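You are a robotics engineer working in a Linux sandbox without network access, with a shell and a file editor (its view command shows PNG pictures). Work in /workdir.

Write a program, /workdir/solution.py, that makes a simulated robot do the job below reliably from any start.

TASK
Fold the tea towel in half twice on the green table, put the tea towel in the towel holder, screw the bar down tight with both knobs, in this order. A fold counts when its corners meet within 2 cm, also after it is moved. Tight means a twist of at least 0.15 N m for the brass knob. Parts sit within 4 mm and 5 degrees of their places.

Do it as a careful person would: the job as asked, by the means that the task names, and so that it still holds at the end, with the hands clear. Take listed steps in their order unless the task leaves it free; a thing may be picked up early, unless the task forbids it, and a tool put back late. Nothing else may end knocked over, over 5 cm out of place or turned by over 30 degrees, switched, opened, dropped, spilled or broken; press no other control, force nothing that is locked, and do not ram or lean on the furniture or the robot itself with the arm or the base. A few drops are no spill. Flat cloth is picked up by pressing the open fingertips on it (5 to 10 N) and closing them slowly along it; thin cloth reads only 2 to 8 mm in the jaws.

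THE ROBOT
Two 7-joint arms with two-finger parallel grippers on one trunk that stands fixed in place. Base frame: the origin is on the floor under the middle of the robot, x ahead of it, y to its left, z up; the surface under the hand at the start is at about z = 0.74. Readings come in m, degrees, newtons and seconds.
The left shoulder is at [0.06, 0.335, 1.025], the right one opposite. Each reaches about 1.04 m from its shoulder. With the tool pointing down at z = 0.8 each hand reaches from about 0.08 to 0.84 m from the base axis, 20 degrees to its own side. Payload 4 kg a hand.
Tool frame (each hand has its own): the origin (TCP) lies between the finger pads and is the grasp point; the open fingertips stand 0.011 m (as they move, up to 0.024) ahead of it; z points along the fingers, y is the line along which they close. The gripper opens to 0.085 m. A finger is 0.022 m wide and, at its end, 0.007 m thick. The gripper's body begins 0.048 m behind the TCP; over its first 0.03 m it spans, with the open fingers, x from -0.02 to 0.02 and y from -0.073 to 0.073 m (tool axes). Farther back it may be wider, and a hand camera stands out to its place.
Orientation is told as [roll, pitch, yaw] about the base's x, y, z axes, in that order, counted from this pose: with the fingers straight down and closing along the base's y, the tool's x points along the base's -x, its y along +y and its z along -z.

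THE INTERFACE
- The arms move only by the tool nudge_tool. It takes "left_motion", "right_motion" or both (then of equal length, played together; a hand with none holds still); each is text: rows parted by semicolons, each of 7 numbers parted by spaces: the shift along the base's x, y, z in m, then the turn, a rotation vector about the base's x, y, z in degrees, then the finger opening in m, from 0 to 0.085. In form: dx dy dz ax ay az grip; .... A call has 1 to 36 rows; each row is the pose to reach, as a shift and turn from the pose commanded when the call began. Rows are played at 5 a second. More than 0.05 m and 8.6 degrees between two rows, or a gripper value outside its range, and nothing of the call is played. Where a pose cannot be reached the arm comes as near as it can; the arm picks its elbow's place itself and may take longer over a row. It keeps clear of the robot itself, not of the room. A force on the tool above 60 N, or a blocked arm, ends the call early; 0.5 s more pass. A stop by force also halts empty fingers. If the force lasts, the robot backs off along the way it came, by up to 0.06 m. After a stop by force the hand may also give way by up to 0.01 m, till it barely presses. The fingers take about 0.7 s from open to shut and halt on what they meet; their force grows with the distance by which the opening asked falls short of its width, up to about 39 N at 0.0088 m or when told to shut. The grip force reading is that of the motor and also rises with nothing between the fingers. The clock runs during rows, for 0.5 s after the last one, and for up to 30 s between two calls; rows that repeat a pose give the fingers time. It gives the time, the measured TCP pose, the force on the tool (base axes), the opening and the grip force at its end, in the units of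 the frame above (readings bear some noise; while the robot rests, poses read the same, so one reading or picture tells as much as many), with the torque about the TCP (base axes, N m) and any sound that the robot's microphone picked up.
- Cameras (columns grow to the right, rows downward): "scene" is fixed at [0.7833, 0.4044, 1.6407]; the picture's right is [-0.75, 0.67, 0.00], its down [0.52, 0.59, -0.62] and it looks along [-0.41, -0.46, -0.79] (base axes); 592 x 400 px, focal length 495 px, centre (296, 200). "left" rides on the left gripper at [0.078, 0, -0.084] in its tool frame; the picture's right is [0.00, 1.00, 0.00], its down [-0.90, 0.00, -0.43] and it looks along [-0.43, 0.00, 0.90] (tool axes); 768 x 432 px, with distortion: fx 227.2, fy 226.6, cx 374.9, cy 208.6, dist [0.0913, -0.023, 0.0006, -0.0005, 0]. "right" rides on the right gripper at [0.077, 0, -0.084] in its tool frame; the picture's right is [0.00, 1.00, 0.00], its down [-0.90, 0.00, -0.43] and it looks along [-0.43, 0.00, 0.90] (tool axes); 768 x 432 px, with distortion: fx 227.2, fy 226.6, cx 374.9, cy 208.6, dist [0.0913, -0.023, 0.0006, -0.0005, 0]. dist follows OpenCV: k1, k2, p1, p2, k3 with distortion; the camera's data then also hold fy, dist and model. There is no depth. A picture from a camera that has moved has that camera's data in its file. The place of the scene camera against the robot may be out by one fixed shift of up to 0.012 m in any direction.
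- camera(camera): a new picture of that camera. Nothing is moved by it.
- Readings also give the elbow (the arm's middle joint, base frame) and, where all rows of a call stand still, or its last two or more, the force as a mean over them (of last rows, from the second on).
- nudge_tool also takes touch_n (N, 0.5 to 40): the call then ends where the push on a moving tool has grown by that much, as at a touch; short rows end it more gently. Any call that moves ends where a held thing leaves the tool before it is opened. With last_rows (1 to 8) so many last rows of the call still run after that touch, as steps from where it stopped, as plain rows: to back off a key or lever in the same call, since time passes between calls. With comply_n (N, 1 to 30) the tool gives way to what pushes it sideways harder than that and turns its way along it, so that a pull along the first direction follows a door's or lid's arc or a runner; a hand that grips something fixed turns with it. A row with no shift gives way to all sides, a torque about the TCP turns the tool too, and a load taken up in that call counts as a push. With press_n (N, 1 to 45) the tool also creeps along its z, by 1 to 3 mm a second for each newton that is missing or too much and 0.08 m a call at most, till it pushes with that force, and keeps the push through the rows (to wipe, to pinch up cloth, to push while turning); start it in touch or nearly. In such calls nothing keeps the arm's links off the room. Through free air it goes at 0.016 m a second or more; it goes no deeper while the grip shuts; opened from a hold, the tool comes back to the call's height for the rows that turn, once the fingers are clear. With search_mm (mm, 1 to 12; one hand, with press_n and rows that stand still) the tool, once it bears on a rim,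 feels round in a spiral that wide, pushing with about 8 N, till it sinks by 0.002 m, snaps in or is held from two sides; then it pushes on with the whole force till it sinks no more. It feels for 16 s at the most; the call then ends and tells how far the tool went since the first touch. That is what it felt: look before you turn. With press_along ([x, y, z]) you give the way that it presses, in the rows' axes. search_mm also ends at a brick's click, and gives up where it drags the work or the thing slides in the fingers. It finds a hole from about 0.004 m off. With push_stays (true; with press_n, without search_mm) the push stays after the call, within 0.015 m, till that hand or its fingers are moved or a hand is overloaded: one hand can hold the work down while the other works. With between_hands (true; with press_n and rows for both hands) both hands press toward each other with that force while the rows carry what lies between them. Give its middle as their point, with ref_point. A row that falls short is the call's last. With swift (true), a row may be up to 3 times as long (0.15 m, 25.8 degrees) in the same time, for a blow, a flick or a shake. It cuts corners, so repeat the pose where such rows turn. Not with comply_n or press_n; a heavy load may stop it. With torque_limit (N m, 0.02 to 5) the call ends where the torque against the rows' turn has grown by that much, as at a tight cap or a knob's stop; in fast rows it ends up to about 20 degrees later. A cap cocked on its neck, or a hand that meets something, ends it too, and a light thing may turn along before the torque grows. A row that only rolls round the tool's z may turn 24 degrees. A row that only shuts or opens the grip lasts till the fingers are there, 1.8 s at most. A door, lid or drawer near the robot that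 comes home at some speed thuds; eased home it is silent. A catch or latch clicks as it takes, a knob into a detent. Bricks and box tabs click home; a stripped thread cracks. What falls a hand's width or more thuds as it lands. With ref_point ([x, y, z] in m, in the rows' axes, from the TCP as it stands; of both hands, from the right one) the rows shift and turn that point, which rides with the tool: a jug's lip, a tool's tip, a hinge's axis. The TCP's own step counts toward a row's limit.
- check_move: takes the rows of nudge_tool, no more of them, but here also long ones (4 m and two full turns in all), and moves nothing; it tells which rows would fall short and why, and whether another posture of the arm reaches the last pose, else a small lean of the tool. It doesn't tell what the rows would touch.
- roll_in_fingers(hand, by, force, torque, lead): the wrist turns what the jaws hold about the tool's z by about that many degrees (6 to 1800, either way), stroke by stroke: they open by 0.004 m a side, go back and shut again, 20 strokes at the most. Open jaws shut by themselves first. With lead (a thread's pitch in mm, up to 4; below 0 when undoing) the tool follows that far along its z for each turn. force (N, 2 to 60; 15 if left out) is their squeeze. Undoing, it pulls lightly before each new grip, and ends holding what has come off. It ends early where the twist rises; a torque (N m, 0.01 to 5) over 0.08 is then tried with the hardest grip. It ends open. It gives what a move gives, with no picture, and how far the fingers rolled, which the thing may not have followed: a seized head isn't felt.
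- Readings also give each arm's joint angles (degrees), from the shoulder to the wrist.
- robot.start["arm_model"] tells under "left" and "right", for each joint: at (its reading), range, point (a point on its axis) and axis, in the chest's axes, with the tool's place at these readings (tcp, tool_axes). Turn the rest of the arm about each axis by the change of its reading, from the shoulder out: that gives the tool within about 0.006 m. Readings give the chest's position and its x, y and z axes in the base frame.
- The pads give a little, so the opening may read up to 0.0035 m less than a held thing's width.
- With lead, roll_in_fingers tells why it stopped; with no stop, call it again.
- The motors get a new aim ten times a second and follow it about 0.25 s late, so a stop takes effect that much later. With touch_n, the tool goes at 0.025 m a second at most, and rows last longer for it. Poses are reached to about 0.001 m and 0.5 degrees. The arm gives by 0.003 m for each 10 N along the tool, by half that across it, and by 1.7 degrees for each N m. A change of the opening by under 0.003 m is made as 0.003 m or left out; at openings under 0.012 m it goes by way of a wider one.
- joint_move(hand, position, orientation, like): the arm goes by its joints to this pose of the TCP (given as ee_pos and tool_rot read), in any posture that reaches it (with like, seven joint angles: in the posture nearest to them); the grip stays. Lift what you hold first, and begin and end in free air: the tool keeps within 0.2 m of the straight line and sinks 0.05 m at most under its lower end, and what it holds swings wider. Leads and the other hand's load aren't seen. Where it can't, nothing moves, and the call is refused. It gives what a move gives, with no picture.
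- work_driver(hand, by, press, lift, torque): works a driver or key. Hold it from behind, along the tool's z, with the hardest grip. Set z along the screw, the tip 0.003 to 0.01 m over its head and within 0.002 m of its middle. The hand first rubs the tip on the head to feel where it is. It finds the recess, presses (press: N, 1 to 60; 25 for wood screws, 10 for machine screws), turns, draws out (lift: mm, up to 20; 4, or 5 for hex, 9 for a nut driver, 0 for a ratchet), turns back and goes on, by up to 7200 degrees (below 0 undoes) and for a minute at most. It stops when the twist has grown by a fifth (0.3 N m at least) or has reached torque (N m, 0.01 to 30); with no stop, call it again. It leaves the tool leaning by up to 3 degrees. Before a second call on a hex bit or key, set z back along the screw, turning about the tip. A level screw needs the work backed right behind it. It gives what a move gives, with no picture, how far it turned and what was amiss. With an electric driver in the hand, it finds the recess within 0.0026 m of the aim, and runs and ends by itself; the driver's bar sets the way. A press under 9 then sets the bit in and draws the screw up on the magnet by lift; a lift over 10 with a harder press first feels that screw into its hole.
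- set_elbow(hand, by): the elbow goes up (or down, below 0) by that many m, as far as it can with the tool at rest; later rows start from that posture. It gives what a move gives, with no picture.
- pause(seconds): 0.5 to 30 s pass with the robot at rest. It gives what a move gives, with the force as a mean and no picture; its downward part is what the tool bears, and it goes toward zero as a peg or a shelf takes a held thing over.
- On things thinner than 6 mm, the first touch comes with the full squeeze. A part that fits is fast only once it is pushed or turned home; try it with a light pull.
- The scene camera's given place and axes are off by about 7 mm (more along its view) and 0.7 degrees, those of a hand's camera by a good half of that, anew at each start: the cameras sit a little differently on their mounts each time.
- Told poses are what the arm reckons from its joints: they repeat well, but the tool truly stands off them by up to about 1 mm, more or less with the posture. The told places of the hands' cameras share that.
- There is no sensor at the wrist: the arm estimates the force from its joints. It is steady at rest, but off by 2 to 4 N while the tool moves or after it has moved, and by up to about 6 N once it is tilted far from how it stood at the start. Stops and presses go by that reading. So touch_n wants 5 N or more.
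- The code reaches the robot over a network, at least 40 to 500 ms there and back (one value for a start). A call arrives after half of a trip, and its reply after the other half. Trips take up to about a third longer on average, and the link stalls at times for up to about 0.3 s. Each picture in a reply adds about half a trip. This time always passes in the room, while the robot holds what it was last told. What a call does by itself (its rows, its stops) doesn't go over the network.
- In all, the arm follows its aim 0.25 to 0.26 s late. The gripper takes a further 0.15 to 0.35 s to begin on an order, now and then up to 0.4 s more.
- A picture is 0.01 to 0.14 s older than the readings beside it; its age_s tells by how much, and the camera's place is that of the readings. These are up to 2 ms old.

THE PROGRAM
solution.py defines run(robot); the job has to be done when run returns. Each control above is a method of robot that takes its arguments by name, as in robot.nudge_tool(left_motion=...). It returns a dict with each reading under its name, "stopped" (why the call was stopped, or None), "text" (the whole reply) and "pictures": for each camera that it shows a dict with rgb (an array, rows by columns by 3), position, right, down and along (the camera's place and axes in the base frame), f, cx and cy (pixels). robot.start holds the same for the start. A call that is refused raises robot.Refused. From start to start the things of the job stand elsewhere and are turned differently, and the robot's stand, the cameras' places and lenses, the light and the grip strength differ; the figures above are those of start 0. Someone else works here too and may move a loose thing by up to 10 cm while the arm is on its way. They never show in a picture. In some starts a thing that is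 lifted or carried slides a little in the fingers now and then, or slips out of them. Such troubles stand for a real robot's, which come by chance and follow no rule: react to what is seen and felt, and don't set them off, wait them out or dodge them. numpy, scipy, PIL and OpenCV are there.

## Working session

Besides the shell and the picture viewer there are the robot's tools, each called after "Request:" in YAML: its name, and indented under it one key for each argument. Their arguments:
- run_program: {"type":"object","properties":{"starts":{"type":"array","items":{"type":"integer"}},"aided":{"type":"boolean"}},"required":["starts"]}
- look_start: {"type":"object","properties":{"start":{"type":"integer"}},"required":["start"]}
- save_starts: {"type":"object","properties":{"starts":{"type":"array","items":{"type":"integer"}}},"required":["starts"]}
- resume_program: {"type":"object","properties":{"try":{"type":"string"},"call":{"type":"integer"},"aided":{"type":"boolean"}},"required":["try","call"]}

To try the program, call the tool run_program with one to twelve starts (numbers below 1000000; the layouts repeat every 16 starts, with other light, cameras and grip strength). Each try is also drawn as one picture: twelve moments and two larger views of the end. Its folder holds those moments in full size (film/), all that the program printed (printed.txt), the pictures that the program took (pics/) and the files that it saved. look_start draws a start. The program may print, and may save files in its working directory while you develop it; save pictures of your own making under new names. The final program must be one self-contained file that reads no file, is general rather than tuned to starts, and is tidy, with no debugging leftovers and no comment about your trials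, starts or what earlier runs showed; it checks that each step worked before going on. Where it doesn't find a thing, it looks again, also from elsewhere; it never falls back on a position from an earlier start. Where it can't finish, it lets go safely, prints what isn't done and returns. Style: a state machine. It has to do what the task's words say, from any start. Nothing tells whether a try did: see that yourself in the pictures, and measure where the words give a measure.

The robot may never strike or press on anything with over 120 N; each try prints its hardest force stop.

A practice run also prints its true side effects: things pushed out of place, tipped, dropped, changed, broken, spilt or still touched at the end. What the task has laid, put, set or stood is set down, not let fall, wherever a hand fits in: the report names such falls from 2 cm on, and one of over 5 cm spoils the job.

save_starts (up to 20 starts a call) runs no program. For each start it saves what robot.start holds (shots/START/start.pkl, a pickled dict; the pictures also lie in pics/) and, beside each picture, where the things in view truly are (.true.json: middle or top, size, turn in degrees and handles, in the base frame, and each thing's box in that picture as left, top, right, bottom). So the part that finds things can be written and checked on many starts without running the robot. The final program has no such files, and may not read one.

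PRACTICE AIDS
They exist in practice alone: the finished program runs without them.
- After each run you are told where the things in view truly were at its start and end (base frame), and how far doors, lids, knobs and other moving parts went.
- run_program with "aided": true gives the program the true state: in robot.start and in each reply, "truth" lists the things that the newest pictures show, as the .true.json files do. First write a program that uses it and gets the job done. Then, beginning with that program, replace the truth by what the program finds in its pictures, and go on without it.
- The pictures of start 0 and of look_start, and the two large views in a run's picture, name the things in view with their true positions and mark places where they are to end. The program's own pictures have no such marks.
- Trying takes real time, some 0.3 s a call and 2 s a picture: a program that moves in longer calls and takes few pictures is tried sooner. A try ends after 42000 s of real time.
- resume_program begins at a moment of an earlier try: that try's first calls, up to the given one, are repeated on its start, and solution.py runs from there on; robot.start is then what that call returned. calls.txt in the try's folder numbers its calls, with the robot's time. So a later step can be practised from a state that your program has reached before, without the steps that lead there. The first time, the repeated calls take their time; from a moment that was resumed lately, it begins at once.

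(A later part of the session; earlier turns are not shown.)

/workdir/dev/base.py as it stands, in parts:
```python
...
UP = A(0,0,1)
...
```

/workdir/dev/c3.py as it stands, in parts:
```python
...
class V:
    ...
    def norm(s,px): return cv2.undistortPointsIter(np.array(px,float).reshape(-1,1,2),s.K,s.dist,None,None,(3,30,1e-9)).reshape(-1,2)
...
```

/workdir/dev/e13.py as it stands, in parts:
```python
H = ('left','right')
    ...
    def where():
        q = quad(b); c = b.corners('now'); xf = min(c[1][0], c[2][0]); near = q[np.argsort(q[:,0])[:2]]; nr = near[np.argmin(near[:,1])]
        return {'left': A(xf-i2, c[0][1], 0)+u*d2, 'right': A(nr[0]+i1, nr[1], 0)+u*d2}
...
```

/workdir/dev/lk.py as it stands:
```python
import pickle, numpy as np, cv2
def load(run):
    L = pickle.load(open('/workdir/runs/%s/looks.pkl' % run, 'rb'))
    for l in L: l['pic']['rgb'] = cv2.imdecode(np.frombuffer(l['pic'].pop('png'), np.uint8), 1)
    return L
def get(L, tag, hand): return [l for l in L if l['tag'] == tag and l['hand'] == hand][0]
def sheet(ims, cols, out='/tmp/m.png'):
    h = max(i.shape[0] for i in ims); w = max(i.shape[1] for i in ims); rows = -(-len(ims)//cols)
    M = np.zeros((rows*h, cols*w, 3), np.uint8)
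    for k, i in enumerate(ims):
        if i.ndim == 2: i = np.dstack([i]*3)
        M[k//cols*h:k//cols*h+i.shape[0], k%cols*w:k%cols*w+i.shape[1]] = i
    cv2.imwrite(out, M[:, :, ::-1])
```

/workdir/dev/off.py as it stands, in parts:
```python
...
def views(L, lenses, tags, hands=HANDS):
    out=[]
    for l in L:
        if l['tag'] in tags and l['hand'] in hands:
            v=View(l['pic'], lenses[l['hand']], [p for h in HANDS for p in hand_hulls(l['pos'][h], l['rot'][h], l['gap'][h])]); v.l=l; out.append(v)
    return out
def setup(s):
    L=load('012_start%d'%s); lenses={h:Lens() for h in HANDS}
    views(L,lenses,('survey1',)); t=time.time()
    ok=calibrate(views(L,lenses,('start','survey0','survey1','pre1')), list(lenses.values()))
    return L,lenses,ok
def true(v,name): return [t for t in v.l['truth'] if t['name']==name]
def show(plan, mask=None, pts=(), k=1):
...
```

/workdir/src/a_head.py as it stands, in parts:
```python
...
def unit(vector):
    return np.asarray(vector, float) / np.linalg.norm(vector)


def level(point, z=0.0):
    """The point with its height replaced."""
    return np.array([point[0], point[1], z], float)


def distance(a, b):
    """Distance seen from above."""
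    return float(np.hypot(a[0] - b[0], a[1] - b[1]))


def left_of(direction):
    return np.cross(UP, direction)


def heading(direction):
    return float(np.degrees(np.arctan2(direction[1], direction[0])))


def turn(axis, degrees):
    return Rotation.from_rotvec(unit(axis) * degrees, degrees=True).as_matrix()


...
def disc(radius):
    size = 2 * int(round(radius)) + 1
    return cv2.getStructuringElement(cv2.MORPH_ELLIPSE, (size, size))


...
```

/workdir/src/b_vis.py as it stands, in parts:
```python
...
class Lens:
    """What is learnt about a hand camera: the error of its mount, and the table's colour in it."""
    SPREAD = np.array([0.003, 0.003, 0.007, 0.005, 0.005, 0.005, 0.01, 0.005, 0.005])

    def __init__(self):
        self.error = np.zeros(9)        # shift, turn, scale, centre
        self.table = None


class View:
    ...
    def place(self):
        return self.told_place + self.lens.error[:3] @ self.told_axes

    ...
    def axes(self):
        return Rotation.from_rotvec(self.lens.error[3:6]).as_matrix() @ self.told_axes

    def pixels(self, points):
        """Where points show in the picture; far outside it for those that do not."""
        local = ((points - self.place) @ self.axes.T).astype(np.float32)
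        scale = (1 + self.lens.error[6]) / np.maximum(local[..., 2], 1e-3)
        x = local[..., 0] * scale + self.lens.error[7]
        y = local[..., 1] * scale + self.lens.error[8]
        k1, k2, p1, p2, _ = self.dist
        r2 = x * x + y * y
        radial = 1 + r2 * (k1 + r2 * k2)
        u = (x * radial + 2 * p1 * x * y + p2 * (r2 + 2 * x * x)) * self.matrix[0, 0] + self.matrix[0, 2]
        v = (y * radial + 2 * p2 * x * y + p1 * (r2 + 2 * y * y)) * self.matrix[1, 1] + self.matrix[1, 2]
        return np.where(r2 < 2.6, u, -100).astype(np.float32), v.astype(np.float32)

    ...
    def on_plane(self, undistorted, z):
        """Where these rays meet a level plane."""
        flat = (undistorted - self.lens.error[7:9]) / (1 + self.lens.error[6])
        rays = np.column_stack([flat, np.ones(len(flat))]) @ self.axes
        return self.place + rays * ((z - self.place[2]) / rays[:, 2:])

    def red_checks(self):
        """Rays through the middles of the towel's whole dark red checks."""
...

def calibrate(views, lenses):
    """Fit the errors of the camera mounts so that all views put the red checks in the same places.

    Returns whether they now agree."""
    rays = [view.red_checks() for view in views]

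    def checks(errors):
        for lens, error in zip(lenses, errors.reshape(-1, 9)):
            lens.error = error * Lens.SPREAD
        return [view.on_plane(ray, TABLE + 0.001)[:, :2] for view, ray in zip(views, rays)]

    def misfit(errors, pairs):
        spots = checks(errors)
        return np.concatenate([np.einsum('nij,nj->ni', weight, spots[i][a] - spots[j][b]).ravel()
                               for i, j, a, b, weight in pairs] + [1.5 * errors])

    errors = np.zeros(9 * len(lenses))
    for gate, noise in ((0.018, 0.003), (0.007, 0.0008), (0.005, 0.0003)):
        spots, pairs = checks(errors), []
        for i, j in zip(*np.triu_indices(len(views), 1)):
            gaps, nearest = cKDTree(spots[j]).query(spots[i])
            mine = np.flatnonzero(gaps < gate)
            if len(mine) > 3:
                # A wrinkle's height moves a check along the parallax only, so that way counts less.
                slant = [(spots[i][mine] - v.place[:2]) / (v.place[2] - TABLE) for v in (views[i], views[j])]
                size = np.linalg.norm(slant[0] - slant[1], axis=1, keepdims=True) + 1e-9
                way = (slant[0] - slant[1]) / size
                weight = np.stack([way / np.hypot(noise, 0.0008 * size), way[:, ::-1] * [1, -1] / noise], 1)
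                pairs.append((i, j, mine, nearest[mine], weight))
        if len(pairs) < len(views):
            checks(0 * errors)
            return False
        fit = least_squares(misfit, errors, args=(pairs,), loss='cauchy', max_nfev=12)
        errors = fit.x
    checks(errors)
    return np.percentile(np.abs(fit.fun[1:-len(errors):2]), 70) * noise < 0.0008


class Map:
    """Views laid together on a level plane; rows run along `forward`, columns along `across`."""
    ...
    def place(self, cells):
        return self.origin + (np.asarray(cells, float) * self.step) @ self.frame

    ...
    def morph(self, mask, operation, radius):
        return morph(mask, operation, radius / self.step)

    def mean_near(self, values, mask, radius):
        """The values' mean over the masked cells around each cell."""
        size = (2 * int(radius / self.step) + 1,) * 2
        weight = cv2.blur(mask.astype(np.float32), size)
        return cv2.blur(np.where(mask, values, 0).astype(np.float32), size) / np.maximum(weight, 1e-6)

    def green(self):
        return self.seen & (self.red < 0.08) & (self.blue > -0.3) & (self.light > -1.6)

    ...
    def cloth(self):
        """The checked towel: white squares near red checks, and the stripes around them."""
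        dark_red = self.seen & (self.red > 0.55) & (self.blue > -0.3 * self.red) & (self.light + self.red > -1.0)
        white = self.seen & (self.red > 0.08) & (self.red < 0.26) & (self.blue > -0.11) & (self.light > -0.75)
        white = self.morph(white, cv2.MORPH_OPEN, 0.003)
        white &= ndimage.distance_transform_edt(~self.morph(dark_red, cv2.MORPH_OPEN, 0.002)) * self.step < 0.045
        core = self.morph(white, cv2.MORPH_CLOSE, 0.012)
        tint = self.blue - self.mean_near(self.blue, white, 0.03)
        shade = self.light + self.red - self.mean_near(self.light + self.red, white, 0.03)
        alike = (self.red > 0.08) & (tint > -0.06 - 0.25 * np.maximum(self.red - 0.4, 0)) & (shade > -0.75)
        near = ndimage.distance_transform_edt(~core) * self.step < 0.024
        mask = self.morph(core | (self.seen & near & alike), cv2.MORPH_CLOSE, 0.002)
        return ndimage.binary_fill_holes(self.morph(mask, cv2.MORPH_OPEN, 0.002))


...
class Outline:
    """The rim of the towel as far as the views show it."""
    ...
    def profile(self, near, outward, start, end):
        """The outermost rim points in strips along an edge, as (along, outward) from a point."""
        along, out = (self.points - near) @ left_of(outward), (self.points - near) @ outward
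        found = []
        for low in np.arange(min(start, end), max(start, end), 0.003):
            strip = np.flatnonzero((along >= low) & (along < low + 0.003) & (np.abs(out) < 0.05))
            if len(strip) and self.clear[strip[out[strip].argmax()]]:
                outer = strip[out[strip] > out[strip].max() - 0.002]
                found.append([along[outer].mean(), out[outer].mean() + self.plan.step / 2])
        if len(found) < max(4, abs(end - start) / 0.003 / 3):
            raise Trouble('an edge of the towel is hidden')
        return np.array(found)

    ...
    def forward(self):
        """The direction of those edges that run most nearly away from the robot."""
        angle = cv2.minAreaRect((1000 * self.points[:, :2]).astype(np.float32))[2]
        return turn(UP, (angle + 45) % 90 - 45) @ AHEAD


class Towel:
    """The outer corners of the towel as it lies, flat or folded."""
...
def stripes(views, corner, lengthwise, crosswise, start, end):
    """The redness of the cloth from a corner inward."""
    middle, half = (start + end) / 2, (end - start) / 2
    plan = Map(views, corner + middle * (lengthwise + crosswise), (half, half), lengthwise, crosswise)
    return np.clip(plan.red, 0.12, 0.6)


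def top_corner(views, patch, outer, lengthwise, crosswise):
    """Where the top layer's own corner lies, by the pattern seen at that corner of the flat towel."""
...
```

View /tmp/m.png

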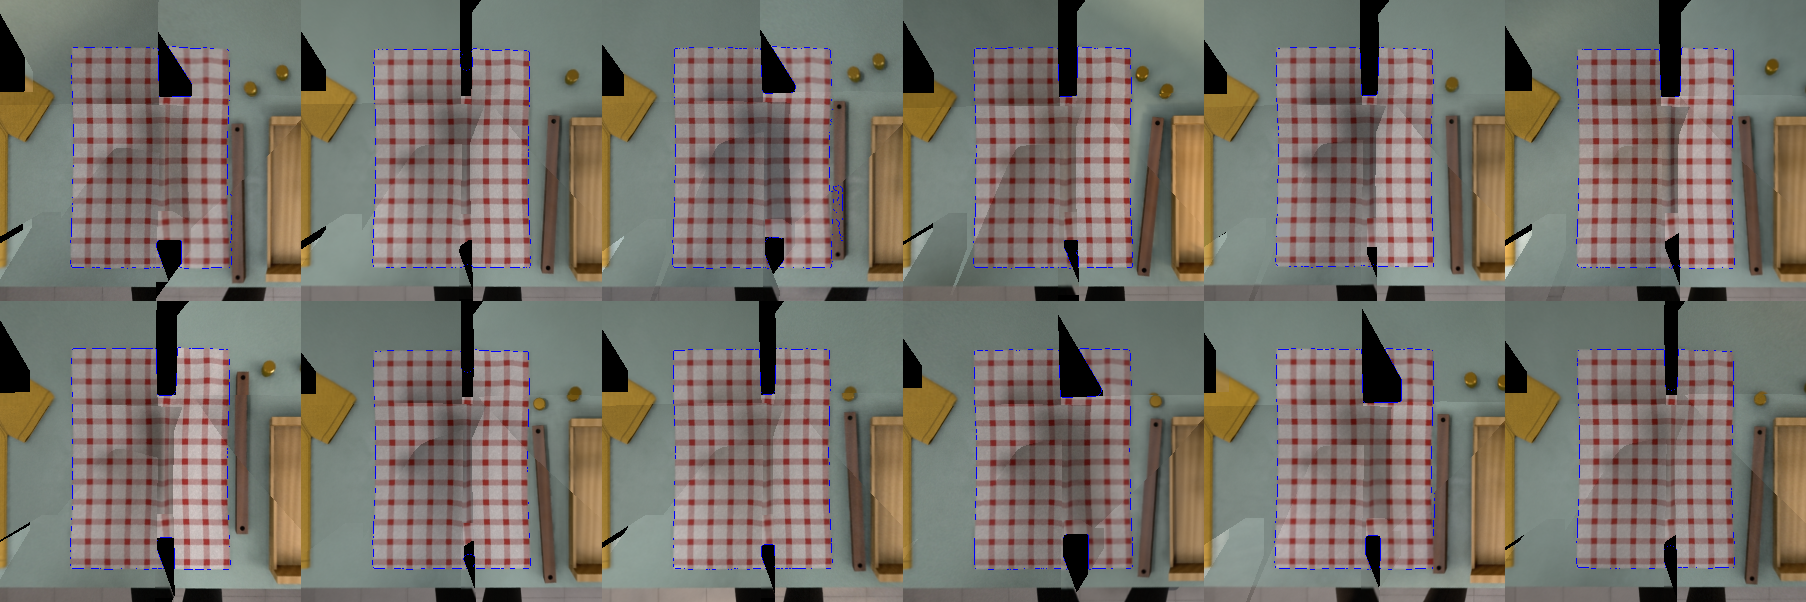

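```bash
cd /workdir; python3 - <<'E'
p='src/b_vis.py'; s=open(p).read()
s=s.replace("""        alike = (self.red > 0.08) & (tint > -0.06 - 0.25 * np.maximum(self.red - 0.4, 0)) & (shade > -0.75)
        near = ndimage.distance_transform_edt(~core) * self.step < 0.024
""","""        shade = np.minimum(shade + 0.45 * (self.red - 0.15), 0)
        alike = (self.red > 0.08) & (tint + 0.15 * shade > -0.075 - 0.25 * np.maximum(self.red - 0.4, 0))
        near = ndimage.distance_transform_edt(~core) * self.step < 0.02
""").replace("out[outer].mean() + self.plan.step / 2]","out[outer].mean()]")
open(p,'w').write(s)
E
cat > src/c_parts.py <<'E'

# ---------------------------------------------------------------- the rigid parts

class Part:
    """Where a long part lies: its middle and the direction of its length."""

    def __init__(self, near_end, far_end):
        self.centre = (near_end + far_end) / 2
        self.forward = unit(level(far_end - near_end))
        self.left = left_of(self.forward)
        self.span = distance(near_end, far_end)

    def at(self, forward=0.0, left=0.0, z=TABLE):
        return level(self.centre + forward * self.forward + left * self.left, z)

    def local(self, point):
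        return np.array([self.forward, self.left]) @ (point - self.centre)


def blobs(plan, mask, smallest, largest):
    """The middles and cells of the mask's roundish pieces whose width lies in a range."""
    labels, _ = ndimage.label(mask)
    for number, box in enumerate(ndimage.find_objects(labels), 1):
        cells = np.argwhere(labels[box] == number) + [box[0].start, box[1].start]
        if smallest < 2 * plan.step * np.sqrt(len(cells) / np.pi) < largest:
            narrow, long = np.linalg.eigvalsh(np.cov(cells.T))
            if long < 4 * narrow:
                yield plan.place(cells.mean(axis=0)), cells


def holes(plan):
    """Black spots of the size of the bar's holes, in brown wood."""
    light = plan.light + plan.red
    around = cv2.morphologyEx(np.where(plan.seen, light, -3), cv2.MORPH_CLOSE, disc(0.006 / plan.step))
    darker = np.where(plan.seen, around - light, 0)
    black = darker > np.maximum(0.35, 0.5 * ndimage.maximum_filter(darker, int(0.008 / plan.step)))
    brown = plan.mean_near(plan.red > 0.2, plan.seen & (darker < 0.2), 0.007)
    return [spot for spot, cells in blobs(plan, black, 0.004, 0.011) if brown[tuple(cells.T)].mean() > 0.75]


def find_bar(views, centre, half, z):
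    """The bar, by its two holes and the dark wood between them, or None."""
    plan = Map(views, level(centre, z), half)
    spots, best = sorted(holes(plan), key=lambda spot: spot[0]), (0.7, None)
    wooden = (plan.red > 0.2) & (plan.blue > -0.62) & (plan.blue < 0.03)
    for i, j in zip(*np.triu_indices(len(spots), 1)):
        if abs(distance(spots[i], spots[j]) - STUD_SPAN) < 0.025:
            line = tuple(np.round(plan.cells(np.linspace(spots[i], spots[j], 60)[4:-4])).astype(int).T)
            share = wooden[line].sum() / max(plan.seen[line].sum(), 20) - abs(distance(spots[i], spots[j]) - STUD_SPAN)
            if share > best[0]:
                best = share, Part(spots[i], spots[j])
    return best[1]


def find_knobs(views, centre, half, base=TABLE):
    """The middles of the brass knobs that stand on a level."""
    plan = Map(views, level(centre, base + KNOB_HEIGHT / 2), half)
    brass = ndimage.binary_fill_holes(plan.morph(plan.brass(), cv2.MORPH_CLOSE, 0.001))
    clear = ndimage.binary_erosion(plan.seen, iterations=2)
    return [spot for spot, cells in blobs(plan, plan.morph(brass, cv2.MORPH_OPEN, 0.005), 0.019, 0.038)
            if clear[tuple(cells.T)].all()]


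def find_holder(views, centre, half):
    """The holder, as the oblong of its size with light wood along the rim and table around it, or None."""
    step, best = 0.002, (0.3, None)
    inside = np.ones((int(HOLDER_LENGTH / step), int(HOLDER_WIDTH / step)), np.uint8)
    depth = ndimage.distance_transform_edt(np.pad(inside, 6))
    rim, ring = (depth > 0) & (depth < 7), depth == 0
    template = (rim / rim.sum() - ring / ring.sum()).astype(np.float32)
    plan = Map(views, level(centre, TABLE + 0.7 * END_WALL), half, step=step)
    wood = plan.seen & (plan.red > 0.18) & (plan.blue < -0.14) & (plan.blue > -0.95)
    contrast = (wood.astype(np.float32) - plan.green()) / 2
    middle = (np.array(contrast.shape) - 1) / 2
    for angle in np.arange(-30, 30.1, 1.5):
        warp = cv2.getRotationMatrix2D(tuple(middle[::-1]), -angle, 1)
        turned = cv2.warpAffine(contrast, warp, contrast.shape[::-1])
        _, score, _, corner = cv2.minMaxLoc(cv2.matchTemplate(turned, template, cv2.TM_CCORR))
        if score > best[0]:
            cell = np.array(corner) + (np.array(template.shape[::-1]) - 1) / 2
            spot = plan.place((cv2.invertAffineTransform(warp) @ [*cell, 1])[::-1])
            reach_out = turn(UP, angle) @ AHEAD * STUD_SPAN / 2
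            best = score, Part(spot - reach_out, spot + reach_out)
    return best[1]


def find_stud(view, near, base):
    """The steel stud that stands on wood near a point, seen from above, or None."""
    plan = Map([view], level(near, (base + TABLE + STUD_TOP) / 2), (0.016, 0.016), step=0.00025)
    wood = plan.seen & (plan.red > 0.25)
    if wood.mean() < 0.15:
        return None
    cut = (np.median(plan.red[wood]) + 0.13) / 2
    steel = plan.morph(plan.seen & (plan.red < cut), cv2.MORPH_OPEN, 0.001)
    spots = [spot for spot, _ in blobs(plan, ndimage.binary_fill_holes(steel), 0.004, 0.012)]
    return min(spots, key=lambda spot: distance(spot, near), default=None)

E
cat > dev/t2.py <<'E'
from off import *
ims=[]; im2=[]
for s in range(12):
    L,lenses,ok=setup(s); print(s,end=' ')
    for tags,hs in ((('survey0','survey1'),HANDS),(('survey0',),(RIGHT,)),(('survey1',),(RIGHT,)),(('top1',),(RIGHT,)),(('holder',),(RIGHT,)),(('put',),(RIGHT,))):
        vs=views(L,lenses,tags,hs)
        if not vs: continue
        t=time.time(); tb=true(vs[-1],'holder bar'); th=[x for x in true(vs[-1],'towel holder') if 'centre' in x]; tk=np.array([k['centre'] for k in true(vs[-1],'brass knob')])
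        b=find_bar(vs,(.58,-.1),(.3,.3),TABLE+BAR_HEIGHT); H=find_holder(vs,(.55,-.2),(.3,.3)); K=find_knobs(vs,(.6,-.1),(.3,.3))
        print('  ',tags[-1],'bar',None if b is None else ((b.centre-tb[0]['centre'])[:2]*1000, round((heading(b.forward)-tb[0]['yaw']+90)%180-90,1), round(b.span*1000,1)),'hold',None if H is None else ((H.centre-th[0]['centre'])[:2]*1000,round(heading(H.forward),1)),'kn',[((k-tk[np.linalg.norm(tk-k,axis=1).argmin()])[:2]*1000).round(1).tolist() for k in K],'%.1f'%(time.time()-t))
    for tag,x in (('studfar',.657),('studnear',.373)):
        for v in views(L,lenses,(tag,)):
            th=[x for x in true(v,'towel holder') if 'centre' in x][0]['centre']; q=np.array([x+th[0]-.515,th[1],.79])
            p=find_stud(v,q+[.004,-.003,0],TABLE+END_WALL); print('  ',tag,None if p is None else (p-q)[:2]*1000,end='')
            im2.append(show(Map([v],q,(.016,.016),step=.00025),None,[p] if p is not None else []))
    print()
sheet(im2,12)
E
cd dev; python3 t2.py | sed 's/array//g'
```

```text
0    survey1 bar (([-1. , -0.6]), -0.0, 284.5) hold (([1., 3.]), 0.0) kn [[1.1, -0.6], [0.8, -2.1]] 1.0
   survey0 bar (([-1.1, -0.7]), -0.1, 284.2) hold (([-7., -1.]), 0.0) kn [[0.3, -0.8], [0.8, -2.1]] 0.5
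   survey1 bar (([-1.1, -0.3]), -0.1, 284.9) hold (([1., 3.]), 0.0) kn [] 0.5
   top1 bar (([-1.5, -0.8]), -0.1, 284.8) hold None kn [[0.9, -2.1]] 0.6
   holder bar None hold (([-7.,  1.]), 0.0) kn [] 0.6
   put bar None hold (([-9., -1.]), 0.0) kn [] 0.4
   studfar [-0.1 -1.3]   studnear None
1    survey1 bar (([-1.1,  0.3]), 0.1, 282.7) hold (([-2.5,  8. ]), -1.5) kn [[-1.0, -1.1]] 0.9
   survey0 bar (([-1. ,  0.1]), -0.0, 282.9) hold (([ 3., 11.]), 0.0) kn [[-1.0, -1.1]] 0.5
   survey1 bar (([-1.3,  0.1]), 0.2, 282.8) hold (([-1.,  5.]), 0.0) kn [] 0.5
   top1 bar (([-1.8,  0.4]), -0.0, 282.2) hold (([-5.8, 51.1]), -3.0) kn [] 0.5
   holder bar None hold (([-9.,  3.]), 0.0) kn [] 0.5
   put bar None hold (([-9.,  1.]), 0.0) kn [] 0.4
   studfar [-0.8  1. ]   studnear None
2    survey1 bar (([-0.5, -0.6]), 0.2, 284.7) hold (([1., 3.]), 0.0) kn [[1.8, -0.9], [2.1, -1.8]] 1.1
   survey0 bar (([-0.5, -0.5]), 0.3, 284.7) hold (([-9.,  1.]), 0.0) kn [[1.8, -0.9], [2.1, -1.8]] 0.5
   survey1 bar (([-0.4, -0.6]), 0.2, 284.5) hold (([1., 3.]), 0.0) kn [] 0.5
   top1 bar (([-0.4, -1. ]), 0.3, 284.9) hold None kn [[2.4, -2.0]] 0.6
   holder bar None hold (([-7.,  1.]), 0.0) kn [] 0.6
   put bar None hold (([-9., -1.]), 0.0) kn [] 0.5
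   studfar [-0.3 -0.8]   studnear None
3    survey1 bar (([ 0.1, -0.1]), 0.0, 283.9) hold (([3., 5.]), 0.0) kn [[3.2, -0.4], [2.2, 0.4]] 0.9
   survey0 bar (([ 0.3, -0.3]), -0.0, 284.4) hold (([-5.8, 59.2]), -6.0) kn [[2.5, 0.0], [2.2, 0.4]] 0.5
   survey1 bar (([ 0.1, -0.1]), -0.0, 283.9) hold (([3., 5.]), 0.0) kn [] 0.5
   top1 bar (([ 0.6, -0.1]), -0.0, 284.2) hold (([-16.2,  56.3]), -6.0) kn [[3.4, 0.7], [3.1, 1.0]] 0.5
   holder bar None hold (([-7.,  1.]), 0.0) kn [] 0.5
   put bar None hold (([-9.,  1.]), 0.0) kn [] 0.5
   studfar [1.1 1. ]   studnear [-0.5  0.5]
4    survey1 bar (([1.1, 0.6]), -0.3, 282.8) hold (([-0.5,  7.9]), -1.5) kn [[1.3, -1.5]] 1.0
   survey0 bar (([1.1, 0.1]), -0.5, 282.8) hold (([ 1., 11.]), 0.0) kn [[1.3, -1.5]] 0.6
   survey1 bar (([1.6, 0.6]), -0.3, 281.7) hold (([1., 5.]), 0.0) kn [] 0.5
   top1 bar (([0.9, 0.5]), -0.4, 283.3) hold (([-0.6, 50.1]), 1.5) kn [[1.8, -0.8]] 0.5
   holder bar None hold (([-7.,  3.]), 0.0) kn [] 0.5
   put bar None hold (([-7.,  1.]), 0.0) kn [] 0.6
   studfar [0.4 0.5]   studnear None
5    survey1 bar (([-1.7,  0.9]), 0.1, 284.2) hold (([-2.6,  6. ]), -1.5) kn [[2.2, -1.4]] 1.0
   survey0 bar (([-1.2,  0.5]), -0.1, 285.1) hold (([ 5., 11.]), 0.0) kn [[2.2, -1.4]] 0.5
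   survey1 bar (([-1.5, -0. ]), 0.4, 284.0) hold (([1., 3.]), 0.0) kn [] 0.6
   top1 bar (([-0.9, -1. ]), 0.0, 285.1) hold (([ 3.4, 58.5]), 4.5) kn [] 0.5
   holder bar None hold (([-9.,  1.]), 0.0) kn [] 0.5

6    survey1 bar (([ 0.2, -1.5]), -0.3, 286.0) hold (([1.4, 3.9]), -1.5) kn [[2.3, -2.3], [2.1, -3.5]] 1.0
   survey0 bar (([ 0.2, -1.5]), -0.3, 286.0) hold (([3., 9.]), 0.0) kn [[2.3, -2.3], [2.1, -3.5]] 0.5
   survey1 bar None hold (([1., 3.]), 0.0) kn [] 0.6
   top1 bar (([ 0.9, -2.3]), -0.2, 286.1) hold None kn [] 0.4
   holder bar None hold (([-9., -1.]), 0.0) kn [] 0.6
   put bar None hold (([-11.,  -3.]), 0.0) kn [] 0.6
   studfar [-0.8 -2.4]   studnear None
7    survey1 bar (([-0.7,  1.1]), -0.0, 282.1) hold (([-4.5,  8. ]), -1.5) kn [[-1.5, 1.4], [-0.6, -0.1]] 1.0
   survey0 bar (([-0.3,  0.8]), -0.2, 283.0) hold (([-5.2, 66.9]), 3.0) kn [[-1.2, 0.6], [-1.2, 0.5]] 0.5
   survey1 bar (([-0.9,  0.7]), 0.1, 282.5) hold (([-1.,  5.]), 0.0) kn [[-1.5, 1.4]] 0.6
   top1 bar (([-2.2,  1.3]), -0.1, 282.2) hold None kn [[-3.0, 1.6]] 0.5
   holder bar None hold (([-7.,  5.]), 0.0) kn [] 0.5
   put bar None hold (([-9.,  3.]), 0.0) kn [] 0.6
   studfar [-0.5  1.9]   studnear None
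8    survey1 bar (([0.4, 0.2]), -0.0, 284.2) hold (([3., 5.]), 0.0) kn [[2.6, 0.8]] 1.1
   survey0 bar (([ 0.6, -0.1]), -0.1, 284.5) hold (([ 0.4, 10.1]), 1.5) kn [[2.1, 0.2]] 0.5
   survey1 bar (([0.3, 0.3]), -0.1, 284.4) hold (([3., 5.]), 0.0) kn [] 0.5
   top1 bar (([1. , 0.9]), -0.1, 284.2) hold (([ 7.9, 47.6]), 3.0) kn [[2.9, 1.4]] 0.6
   holder bar None hold (([-7.,  1.]), 0.0) kn [] 0.5
   put bar None hold (([-9.,  1.]), 0.0) kn [] 0.5
   studfar [1.  1.1]   studnear None
9    survey1 bar (([1., 0.]), 0.1, 283.4) hold (([3., 3.]), 0.0) kn [[1.7, 0.4]] 1.0
   survey0 bar (([1.3, 0.1]), 0.1, 284.0) hold (([-5.,  1.]), 0.0) kn [[1.9, 1.2]] 0.5
   survey1 bar (([ 0.8, -0.6]), 0.4, 283.8) hold (([3., 5.]), 0.0) kn [] 0.5
   top1 bar (([2.3, 0.8]), 0.1, 284.2) hold None kn [[3.1, 1.1]] 0.5
   holder bar None hold (([-7.,  3.]), 0.0) kn [] 0.5
   put bar None hold (([-7.,  1.]), 0.0) kn [] 0.5
   studfar [0.8 2.1]   studnear None
10    survey1 bar (([-1.1, -1.3]), 0.1, 283.7) hold (([1., 3.]), 0.0) kn [[1.5, -2.6], [1.7, -2.1]] 1.0
   survey0 bar (([-0.7, -1.3]), 0.1, 284.5) hold (([-9., -1.]), 0.0) kn [[1.5, -2.6], [1.7, -2.1]] 0.5
   survey1 bar (([-0.9, -1.3]), 0.1, 283.3) hold (([1., 3.]), 0.0) kn [] 0.5
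   top1 bar (([-1.3, -1.9]), 0.1, 284.4) hold None kn [] 0.5
   holder bar None hold (([-7.,  1.]), 0.0) kn [] 0.5
   put bar None hold (([-9., -1.]), 0.0) kn [] 0.5
   studfar [ 1.4 -0.3]   studnear [-1.6 -1.1]
11    survey1 bar (([-0. ,  1.2]), 0.2, 282.6) hold (([-2.5,  8. ]), -1.5) kn [[0.8, -0.1]] 0.8
   survey0 bar (([-0.4,  1.2]), 0.2, 281.8) hold (([-1., 11.]), 0.0) kn [[-0.1, -0.3]] 0.4
   survey1 bar (([0.4, 0.7]), 0.4, 281.6) hold (([1., 5.]), 0.0) kn [] 0.4
   top1 bar (([-0.8,  1.3]), 0.2, 282.3) hold None kn [[0.4, -0.1]] 0.4
   holder bar None hold (([-7.,  3.]), 0.0) kn [] 0.4
   put bar None hold (([-7.,  1.]), 0.0) kn [] 0.4
   studfar [ 0.3 -0.4]   studnear None
```

View /tmp/m.png

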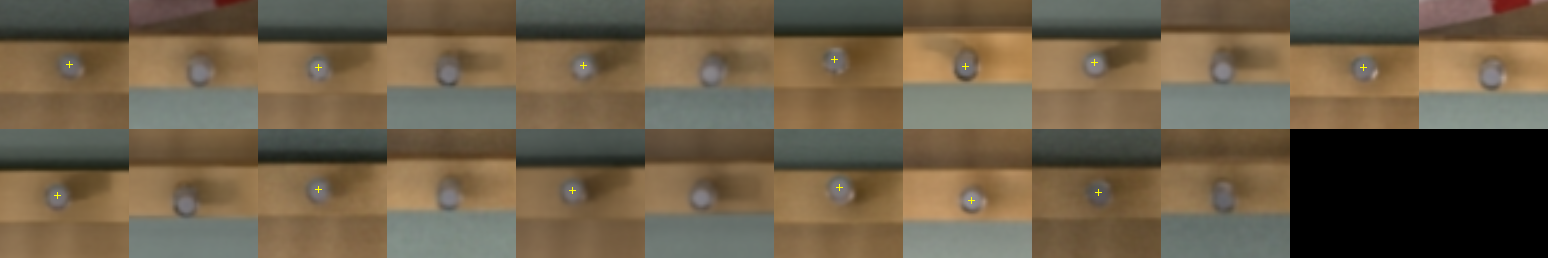

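```bash
cd /workdir; python3 - <<'E'
p='src/c_parts.py'; s=open(p).read()
i=s.index('def find_stud')
s=s[:i]+'''def find_stud(view, near, base):
    """The steel stud that stands on wood near a point, seen from above, or None."""
    plan = Map([view], level(near, (base + TABLE + STUD_TOP) / 2), (0.022, 0.022), step=0.00025)
    wood = plan.seen & (plan.red > 0.24)
    if wood.mean() < 0.1:
        return None
    woodiness = np.clip((plan.red - 0.12) / (np.median(plan.red[wood]) - 0.12), 0, 0.9)
    radius = plan.step * np.hypot(*np.mgrid[-22:23, -22:23])
    spot, ring = radius < 0.0026, (radius > 0.0036) & (radius < 0.0054)
    score = cv2.filter2D(woodiness, -1, ring / ring.sum() - spot / spot.sum())
    score *= plan.mean_near(plan.red, plan.seen, 0.0012) > 0.05
    if score.max() < 0.35:
        return None
    labels, _ = ndimage.label(score > 0.7 * score.max())
    return plan.place(ndimage.center_of_mass(labels == labels.flat[score.argmax()]))

'''
open(p,'w').write(s)
E
cat > dev/t3.py <<'E'
from off import *
im2=[]
for s in range(12):
    L,lenses,ok=setup(s); print(s,end=' ')
    for mode in (0,1,2):
        if mode:
            sp=Lens.SPREAD.copy()
            if mode==2: Lens.SPREAD[6:]=0
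            print(calibrate(views(L,lenses,('start','survey0','survey1','pre1'),(RIGHT,)),[lenses[RIGHT]]),end=' '); Lens.SPREAD[:]=sp
        vs=views(L,lenses,('top1',),(RIGHT,)); tb=true(vs[-1],'holder bar'); b=find_bar(vs,(.58,-.1),(.3,.1),TABLE+BAR_HEIGHT)
        print('| bar',(b.centre-tb[0]['centre'])[:2]*1000,round(b.span*1000,1),end=' ')
        for tag,x in (('studfar',.657),('studnear',.373)):
            for v in views(L,lenses,(tag,)):
                th=[x for x in true(v,'towel holder') if 'centre' in x][0]['centre']; q=np.array([x+th[0]-.515,th[1],.79])
                p=find_stud(v,q+[.004,-.003,0],TABLE+END_WALL); print(None if p is None else (p-q)[:2]*1000,end=' ')
    print()
E
cd dev; python3 t3.py
```

```text
0 | bar [-1.5 -0.8] 284.8 [-0.1 -1.2] [ 25.5 -17.7] True | bar [-1.3 -0.2] 283.6 [ 0.2 -0.2] [ 25.6 -15.3] True | bar [-1.6 -0.4] 283.5 [-0.  -0.6] [ 25.5 -16.8] 
1 | bar [-1.8  0.4] 282.2 [-0.8  1.1] [-1.4  0.9] True | bar [-1.6  0.3] 282.7 [-0.9  0.9] [-1.6  0.7] True | bar [-1.5  0. ] 283.6 [-1.   0.2] [-1.7  0.1] 
2 | bar [-0.4 -1. ] 284.9 [-0.3 -0.8] [-1.3 -0.9] True | bar [-0.5 -0.8] 284.1 [-0.2 -0.4] [-1.1 -0.5] True | bar [-0.8 -1.1] 284.4 [-0.  -0.9] [-1. -1.] 
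3 | bar [ 0.6 -0.1] 284.2 [1. 1.] [0.1 0.6] True | bar [ 0.7 -0.1] 284.0 [1.  1.1] [0.1 0.7] True | bar [ 0.4 -0. ] 284.0 [0.9 0.9] [-0.   0.5] 
4 | bar [0.9 0.5] 283.3 [0.3 0.5] [ 25.3 -12.1] True | bar [1.1 0.2] 284.1 [ 0.2 -0. ] [ 25.2 -12.7] True | bar [ 0.9 -0.1] 284.2 [ 0.2 -0.4] [ 25.3 -13.2] 
5 | bar [-0.9 -1. ] 285.1 True | bar [-0.3 -2.1] 288.7 False | bar [-0.9 -2.6] 287.3 
6 | bar [ 0.9 -2.3] 286.1 [-0.9 -2.3] [-2.2 -2. ] True | bar [ 0.4 -1.4] 284.5 [-0.1 -1.1] [-1.3 -1. ] True | bar [-0.1 -1.6] 284.3 [-0.1 -1.3] [-1.4 -1.2] 
7 | bar [-2.2  1.3] 282.2 [-0.5  1.9] [-2.   2.2] True | bar [-1.8  1. ] 284.1 [-0.9  0.9] [-2.4  1.1] True | bar [-1.9  0.9] 284.6 [-1.1  0.5] [-2.7  0.8] 
8 | bar [1.  0.9] 284.2 [1.1 1.2] [-0.3  0.8] True | bar [0.4 0.4] 284.4 [0.6 0.7] [-0.8  0.4] True | bar [0.1 0.4] 284.3 [0.9 0.6] [-0.6  0.3] 
9 | bar [2.3 0.8] 284.2 [0.7 2.1] [-0.3  2. ] True | bar [ 1.3 -0.4] 284.5 [1.6 0.8] [0.4 0.8] True | bar [ 1.2 -0.4] 284.6 [1.7 0.6] [0.5 0.6] 
10 | bar [-1.3 -1.9] 284.4 [ 1.  -0.3] [-1.4 -1.1] True | bar [-1.2 -1.5] 283.8 [0.8 0.3] [-1.4 -0.5] True | bar [-1.7 -1.5] 283.7 [ 0.7 -0.6] [-1.6 -1.4] 
11 | bar [-0.8  1.3] 282.3 [ 0.3 -0.4] [-0.7  0.8] True | bar [-0.3  1.6] 283.0 [-0.1 -0.4] [-1.1  0.8] True | bar [-0.3  1.6] 283.0 [-0.4 -0.9] [-1.3  0.3] 
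```

```bash
cd /workdir; python3 - <<'E'
p='src/b_vis.py'; s=open(p).read()
s=s.replace("""    SPREAD = np.array([0.003, 0.003, 0.007, 0.005, 0.005, 0.005, 0.01, 0.005, 0.005])

    def __init__(self):
        self.error = np.zeros(9)        # shift, turn, scale, centre
""","""    SPREAD = np.array([0.003, 0.003, 0.007, 0.005, 0.005, 0.005])

    def __init__(self):
        self.error = np.zeros(6)        # shift and turn
""")
s=s.replace("""        scale = (1 + self.lens.error[6]) / np.maximum(local[..., 2], 1e-3)
        x = local[..., 0] * scale + self.lens.error[7]
        y = local[..., 1] * scale + self.lens.error[8]
""","""        depth = np.maximum(local[..., 2], 1e-3)
        x, y = local[..., 0] / depth, local[..., 1] / depth
""")
s=s.replace("""        flat = (undistorted - self.lens.error[7:9]) / (1 + self.lens.error[6])
        rays = np.column_stack([flat, np.ones(len(flat))]) @ self.axes
""","""        rays = np.column_stack([undistorted, np.ones(len(undistorted))]) @ self.axes
""")
s=s.replace("self.lens.error[3:6]","self.lens.error[3:]")
s=s.replace('''def calibrate(views, lenses):
    """Fit the errors of the camera mounts so that all views put the red checks in the same places.

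    Returns whether they now agree."""
    rays = [view.red_checks() for view in views]

    def checks(errors):
        for lens, error in zip(lenses, errors.reshape(-1, 9)):
            lens.error = error * Lens.SPREAD
''','''def calibrate(views):
    """Fit the error of a camera's mount so that all its views put the red checks in the same places.

    Returns whether they now agree."""
    rays = [view.red_checks() for view in views]

    def checks(errors):
        views[0].lens.error = errors * Lens.SPREAD
''').replace("errors = np.zeros(9 * len(lenses))","errors = np.zeros(6)").replace("if len(pairs) < len(views):","if len(pairs) < len(views) - 1:")
open(p,'w').write(s)
p='src/c_parts.py'; s=open(p).read()
s=s.replace("(0.022, 0.022), step=0.00025)","(0.024, 0.024), step=0.00025)")
s=s.replace("""    score *= plan.mean_near(plan.red, plan.seen, 0.0012) > 0.05
""","""    score *= plan.mean_near(plan.red, plan.seen, 0.0012) > 0.05
    score *= ndimage.binary_erosion(plan.seen, iterations=22)
""")
open(p,'w').write(s)
p='dev/off.py'; s=open(p).read()
s=s.replace("ok=calibrate(views(L,lenses,('start','survey0','survey1','pre1')), list(lenses.values()))","ok=[calibrate(views(L,lenses,('start','survey0','survey1','pre1'),(h,))) for h in HANDS]")
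open(p,'w').write(s)
E
cat > dev/t4.py <<'E'
from off import *
ims=[]
for s in range(12):
    L,lenses,ok=setup(s); print(s,end=' ')
    vs=views(L,lenses,('survey0','survey1')); T=Towel(Outline(vs,np.array([.6,.08,.741]),(.3,.3)))
    patch=stripes(vs,T.far[RIGHT],-T.forward,T.left,.002,.048)
    for run,tags in (('012',('corner2','corner3')),('013',('fold2','corner3','corner4')),('014',('corner3',))):
        LL=load('%s_start%d'%(run,s))
        for tag in tags:
            for v in views(LL,lenses,(tag,),(LEFT,) if tag=='fold2' else HANDS):
                oc=np.array(true(v,'tea towel')[0]['own_corners']); z=.752 if oc[1,1]<-.1 else .744
                try:
                    o=Outline([v],level(oc[1]+[-.05,-.04,0],z),(.13,.13)); f=o.forward(); c=o.corner(f,left_of(f))
                    p=top_corner([v],patch,c+UP*.003,-f,-left_of(f)); sp=max(np.linalg.norm(a-b) for a in oc for b in oc)
                    print('| e',((p-oc[0])*1000)[:2].round().astype(int),'%d/%d'%(distance(p,c)*1000,sp*1000),end=' ')
                    ims.append(show(Map([v],level(c+[-.03,-.025,0],z+.002),(.045,.045),step=.0005),None,[c,p,oc[0],oc[3]]))
                except Trouble as e: print('|',e,end=' ')
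    print()
sheet(ims,10)
E
cd dev; python3 t4.py
```

```text
0 | e [0 0] 9/8 | e [-1 -1] 17/17 | e [2 3] 8/10 | e [1 0] 37/40 | e [1 1] 7/14 
1 | e [1 0] 17/20 | e [0 2] 25/25 | e [ 0 -2] 8/9 | e [-2 -2] 32/30 | e [-2 -1] 7/12 | e [-36  35] 18/49 
2 | e [0 1] 7/9 | e [ 0 -2] 8/15 | e [0 3] 10/19 | e [3 0] 29/38 | e [ 1 -1] 6/23 | e [-2 -1] 44/46 
3 | e [ 0 -1] 10/13 | e [ 0 -2] 9/10 | e [ 0 -1] 10/13 | e [ 1 -2] 9/18 | e [ 1 -4] 7/11 | e [128 165] 52/255 
4 | e [26 15] 10/31 | e [ 4 -5] 26/23 | e [3 0] 4/25 | e [ 11 140] 10/136 
5 | e [ 0 -3] 17/24 | e [-1 -2] 8/11 | e [-1  0] 30/30 | e [0 1] 22/20 | e [141 177] 41/252 
6 | e [ 1 -1] 8/15 | e [ 1 -4] 22/22 | e [2 0] 21/23 | e [-1 -3] 34/34 | e [ 1 -2] 19/23 | e [179 201] 32/286 
7 | e [-1 -4] 5/12 | e [-2 -2] 9/17 | e [ -2 -31] 36/14 | e [ 2 -1] 8/8 
8 | e [0 1] 17/18 | e [ 1 -1] 21/21 | e [2 1] 8/12 | e [3 0] 8/13 | e [0 0] 32/33 
9 | e [-1 -1] 8/11 | e [1 1] 27/27 | e [0 2] 13/18 | e [3 1] 12/19 | e [160  56] 41/175 
10 | e [1 0] 9/10 | e [ 0 -2] 8/9 | e [-1  0] 17/15 | e [-1 -1] 36/39 | e [-1 -1] 7/14 | a corner of the towel is hidden 
11 | e [ 1 -5] 10/10 | e [-1 -2] 8/9 | e [-1  0] 14/22 | e [119 179] 36/239 
```

View /tmp/m.png

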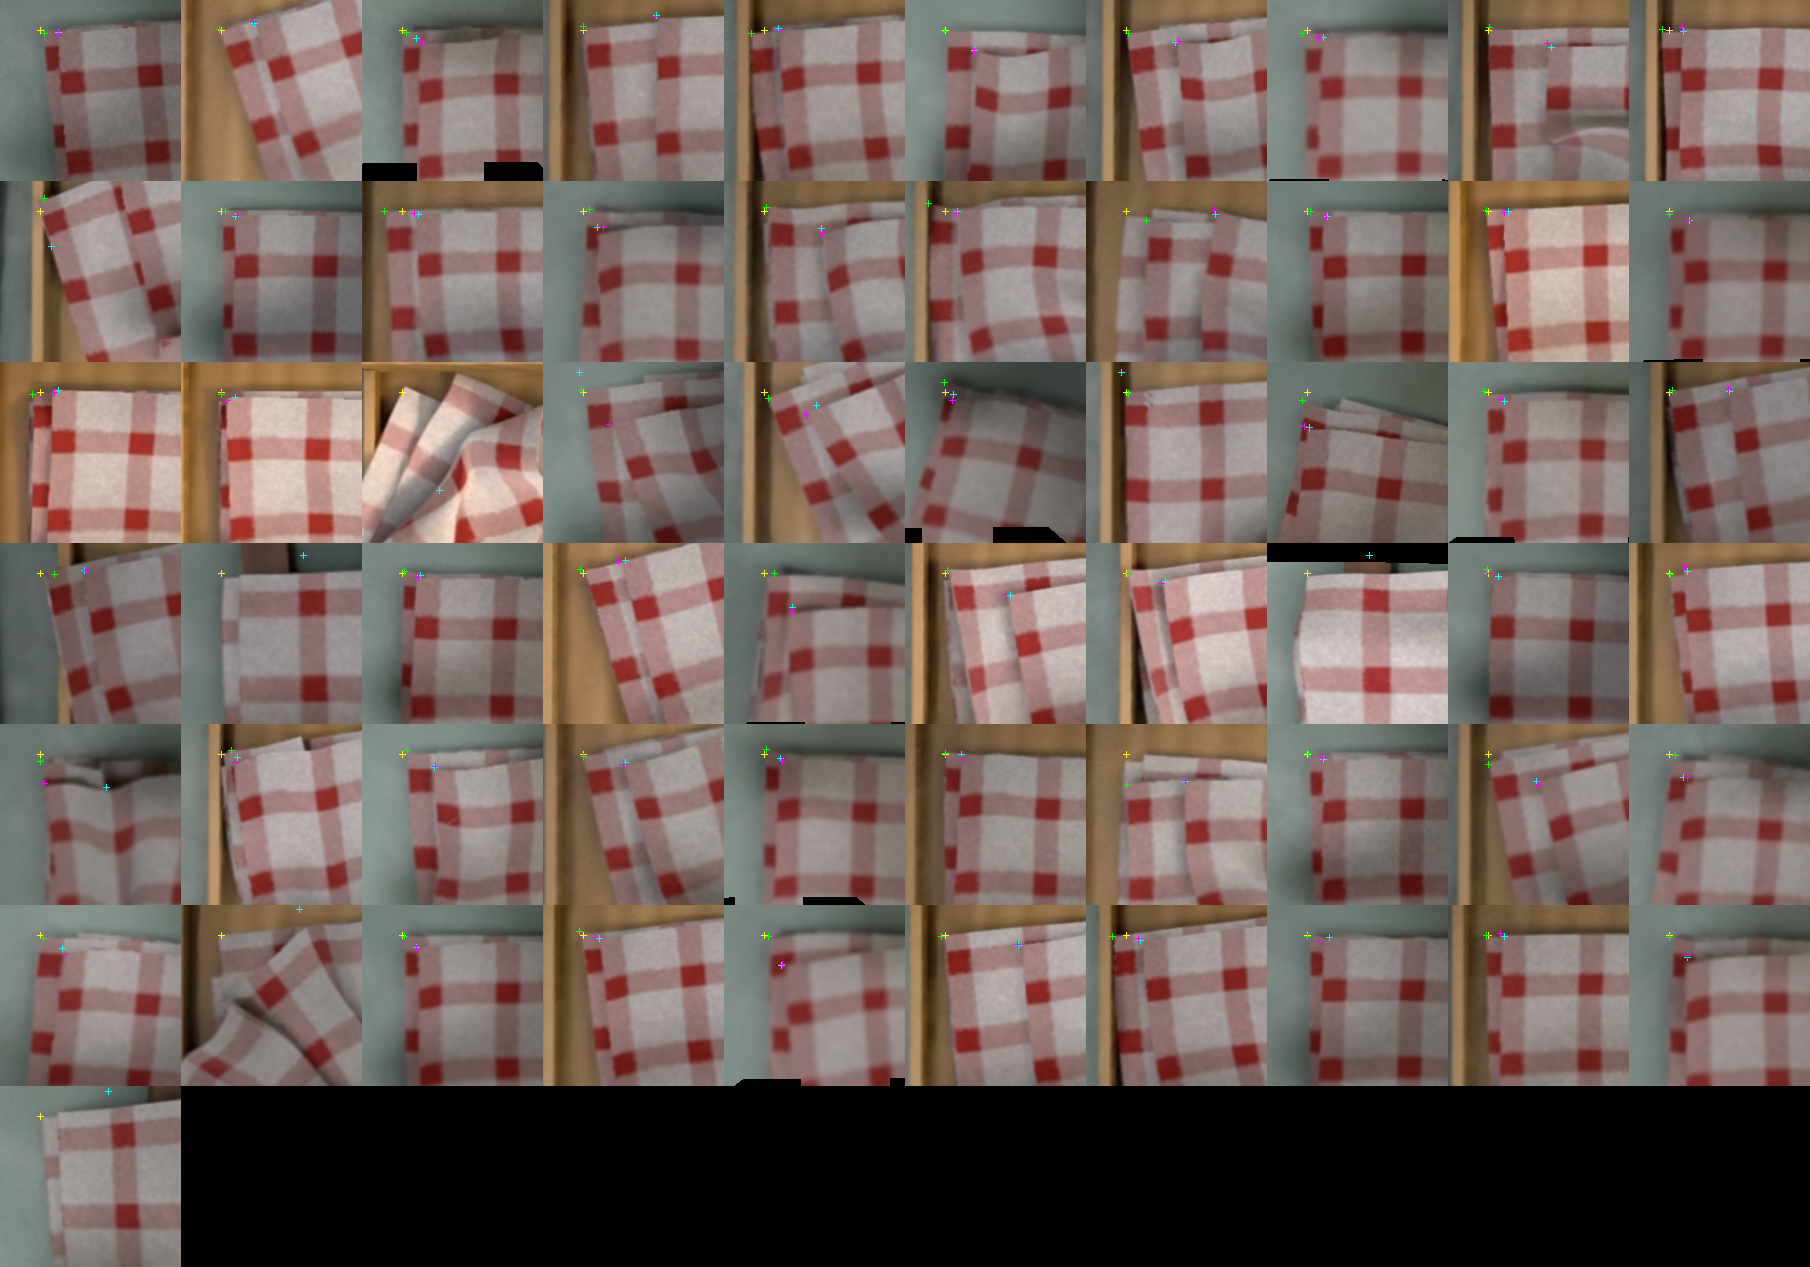

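```bash
cd /workdir/dev; cat > t5.py <<'E'
import pickle, numpy as np
for run in ('012','013','014'):
  for s in range(12):
    L=pickle.load(open('/workdir/runs/%s_start%d/looks.pkl'%(run,s),'rb')); prev={}; pt=None
    for l in L:
        cur={}
        for t in l['truth']:
            if t['name'] in('holder bar','towel holder') and 'centre' in t: cur[t['name']]=t['centre'][:2]+[t['yaw']]
        for k,v in cur.items():
            if k in prev and np.hypot(*(np.array(v[:2])-prev[k][0][:2]))>.004: print(run,s,k,prev[k],'->',v,l['tag'],l['pos']['right'].round(2))
            prev[k]=(v,l['tag'])
        for t in l['truth']:
            if t['name']=='brass knob':
                ks=prev.setdefault('k',[])
                if all(np.hypot(*(np.array(t['centre'][:2])-q))>.004 for q in ks):
                    ks.append(t['centre'][:2])
                    if len(ks)>2: print(run,s,'knob',ks,l['tag'])
E
python3 t5.py
```

```text
014 0 holder bar ([0.5, -0.099, -179.0], 'shut3_2') -> [0.501, -0.107, -178.0] shut3_3 [ 0.48 -0.04  0.77]
014 0 holder bar ([0.501, -0.107, -178.0], 'shut3_3') -> [0.501, -0.115, -177.0] shut3_4 [ 0.48 -0.04  0.77]
014 3 holder bar ([0.512, -0.113, 174.0], 'corner3') -> [0.527, -0.008, -175.0] corner4 [ 0.6  -0.04  0.86]
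014 3 towel holder ([0.515, -0.265, -180.0], 'corner3') -> [0.57, -0.124, -175.0] corner4 [ 0.6  -0.04  0.86]
014 3 knob [[0.746, -0.096], [0.712, -0.143], [0.731, -0.127]] corner4
014 10 holder bar ([0.52, -0.095, 179.0], 'shut3_4') -> [0.518, -0.112, 180.0] over [ 0.46 -0.17  0.82]
014 11 towel holder ([0.515, -0.265, -180.0], 'corner3') -> [0.517, -0.257, 180.0] corner4 [ 0.51 -0.07  0.86]
```

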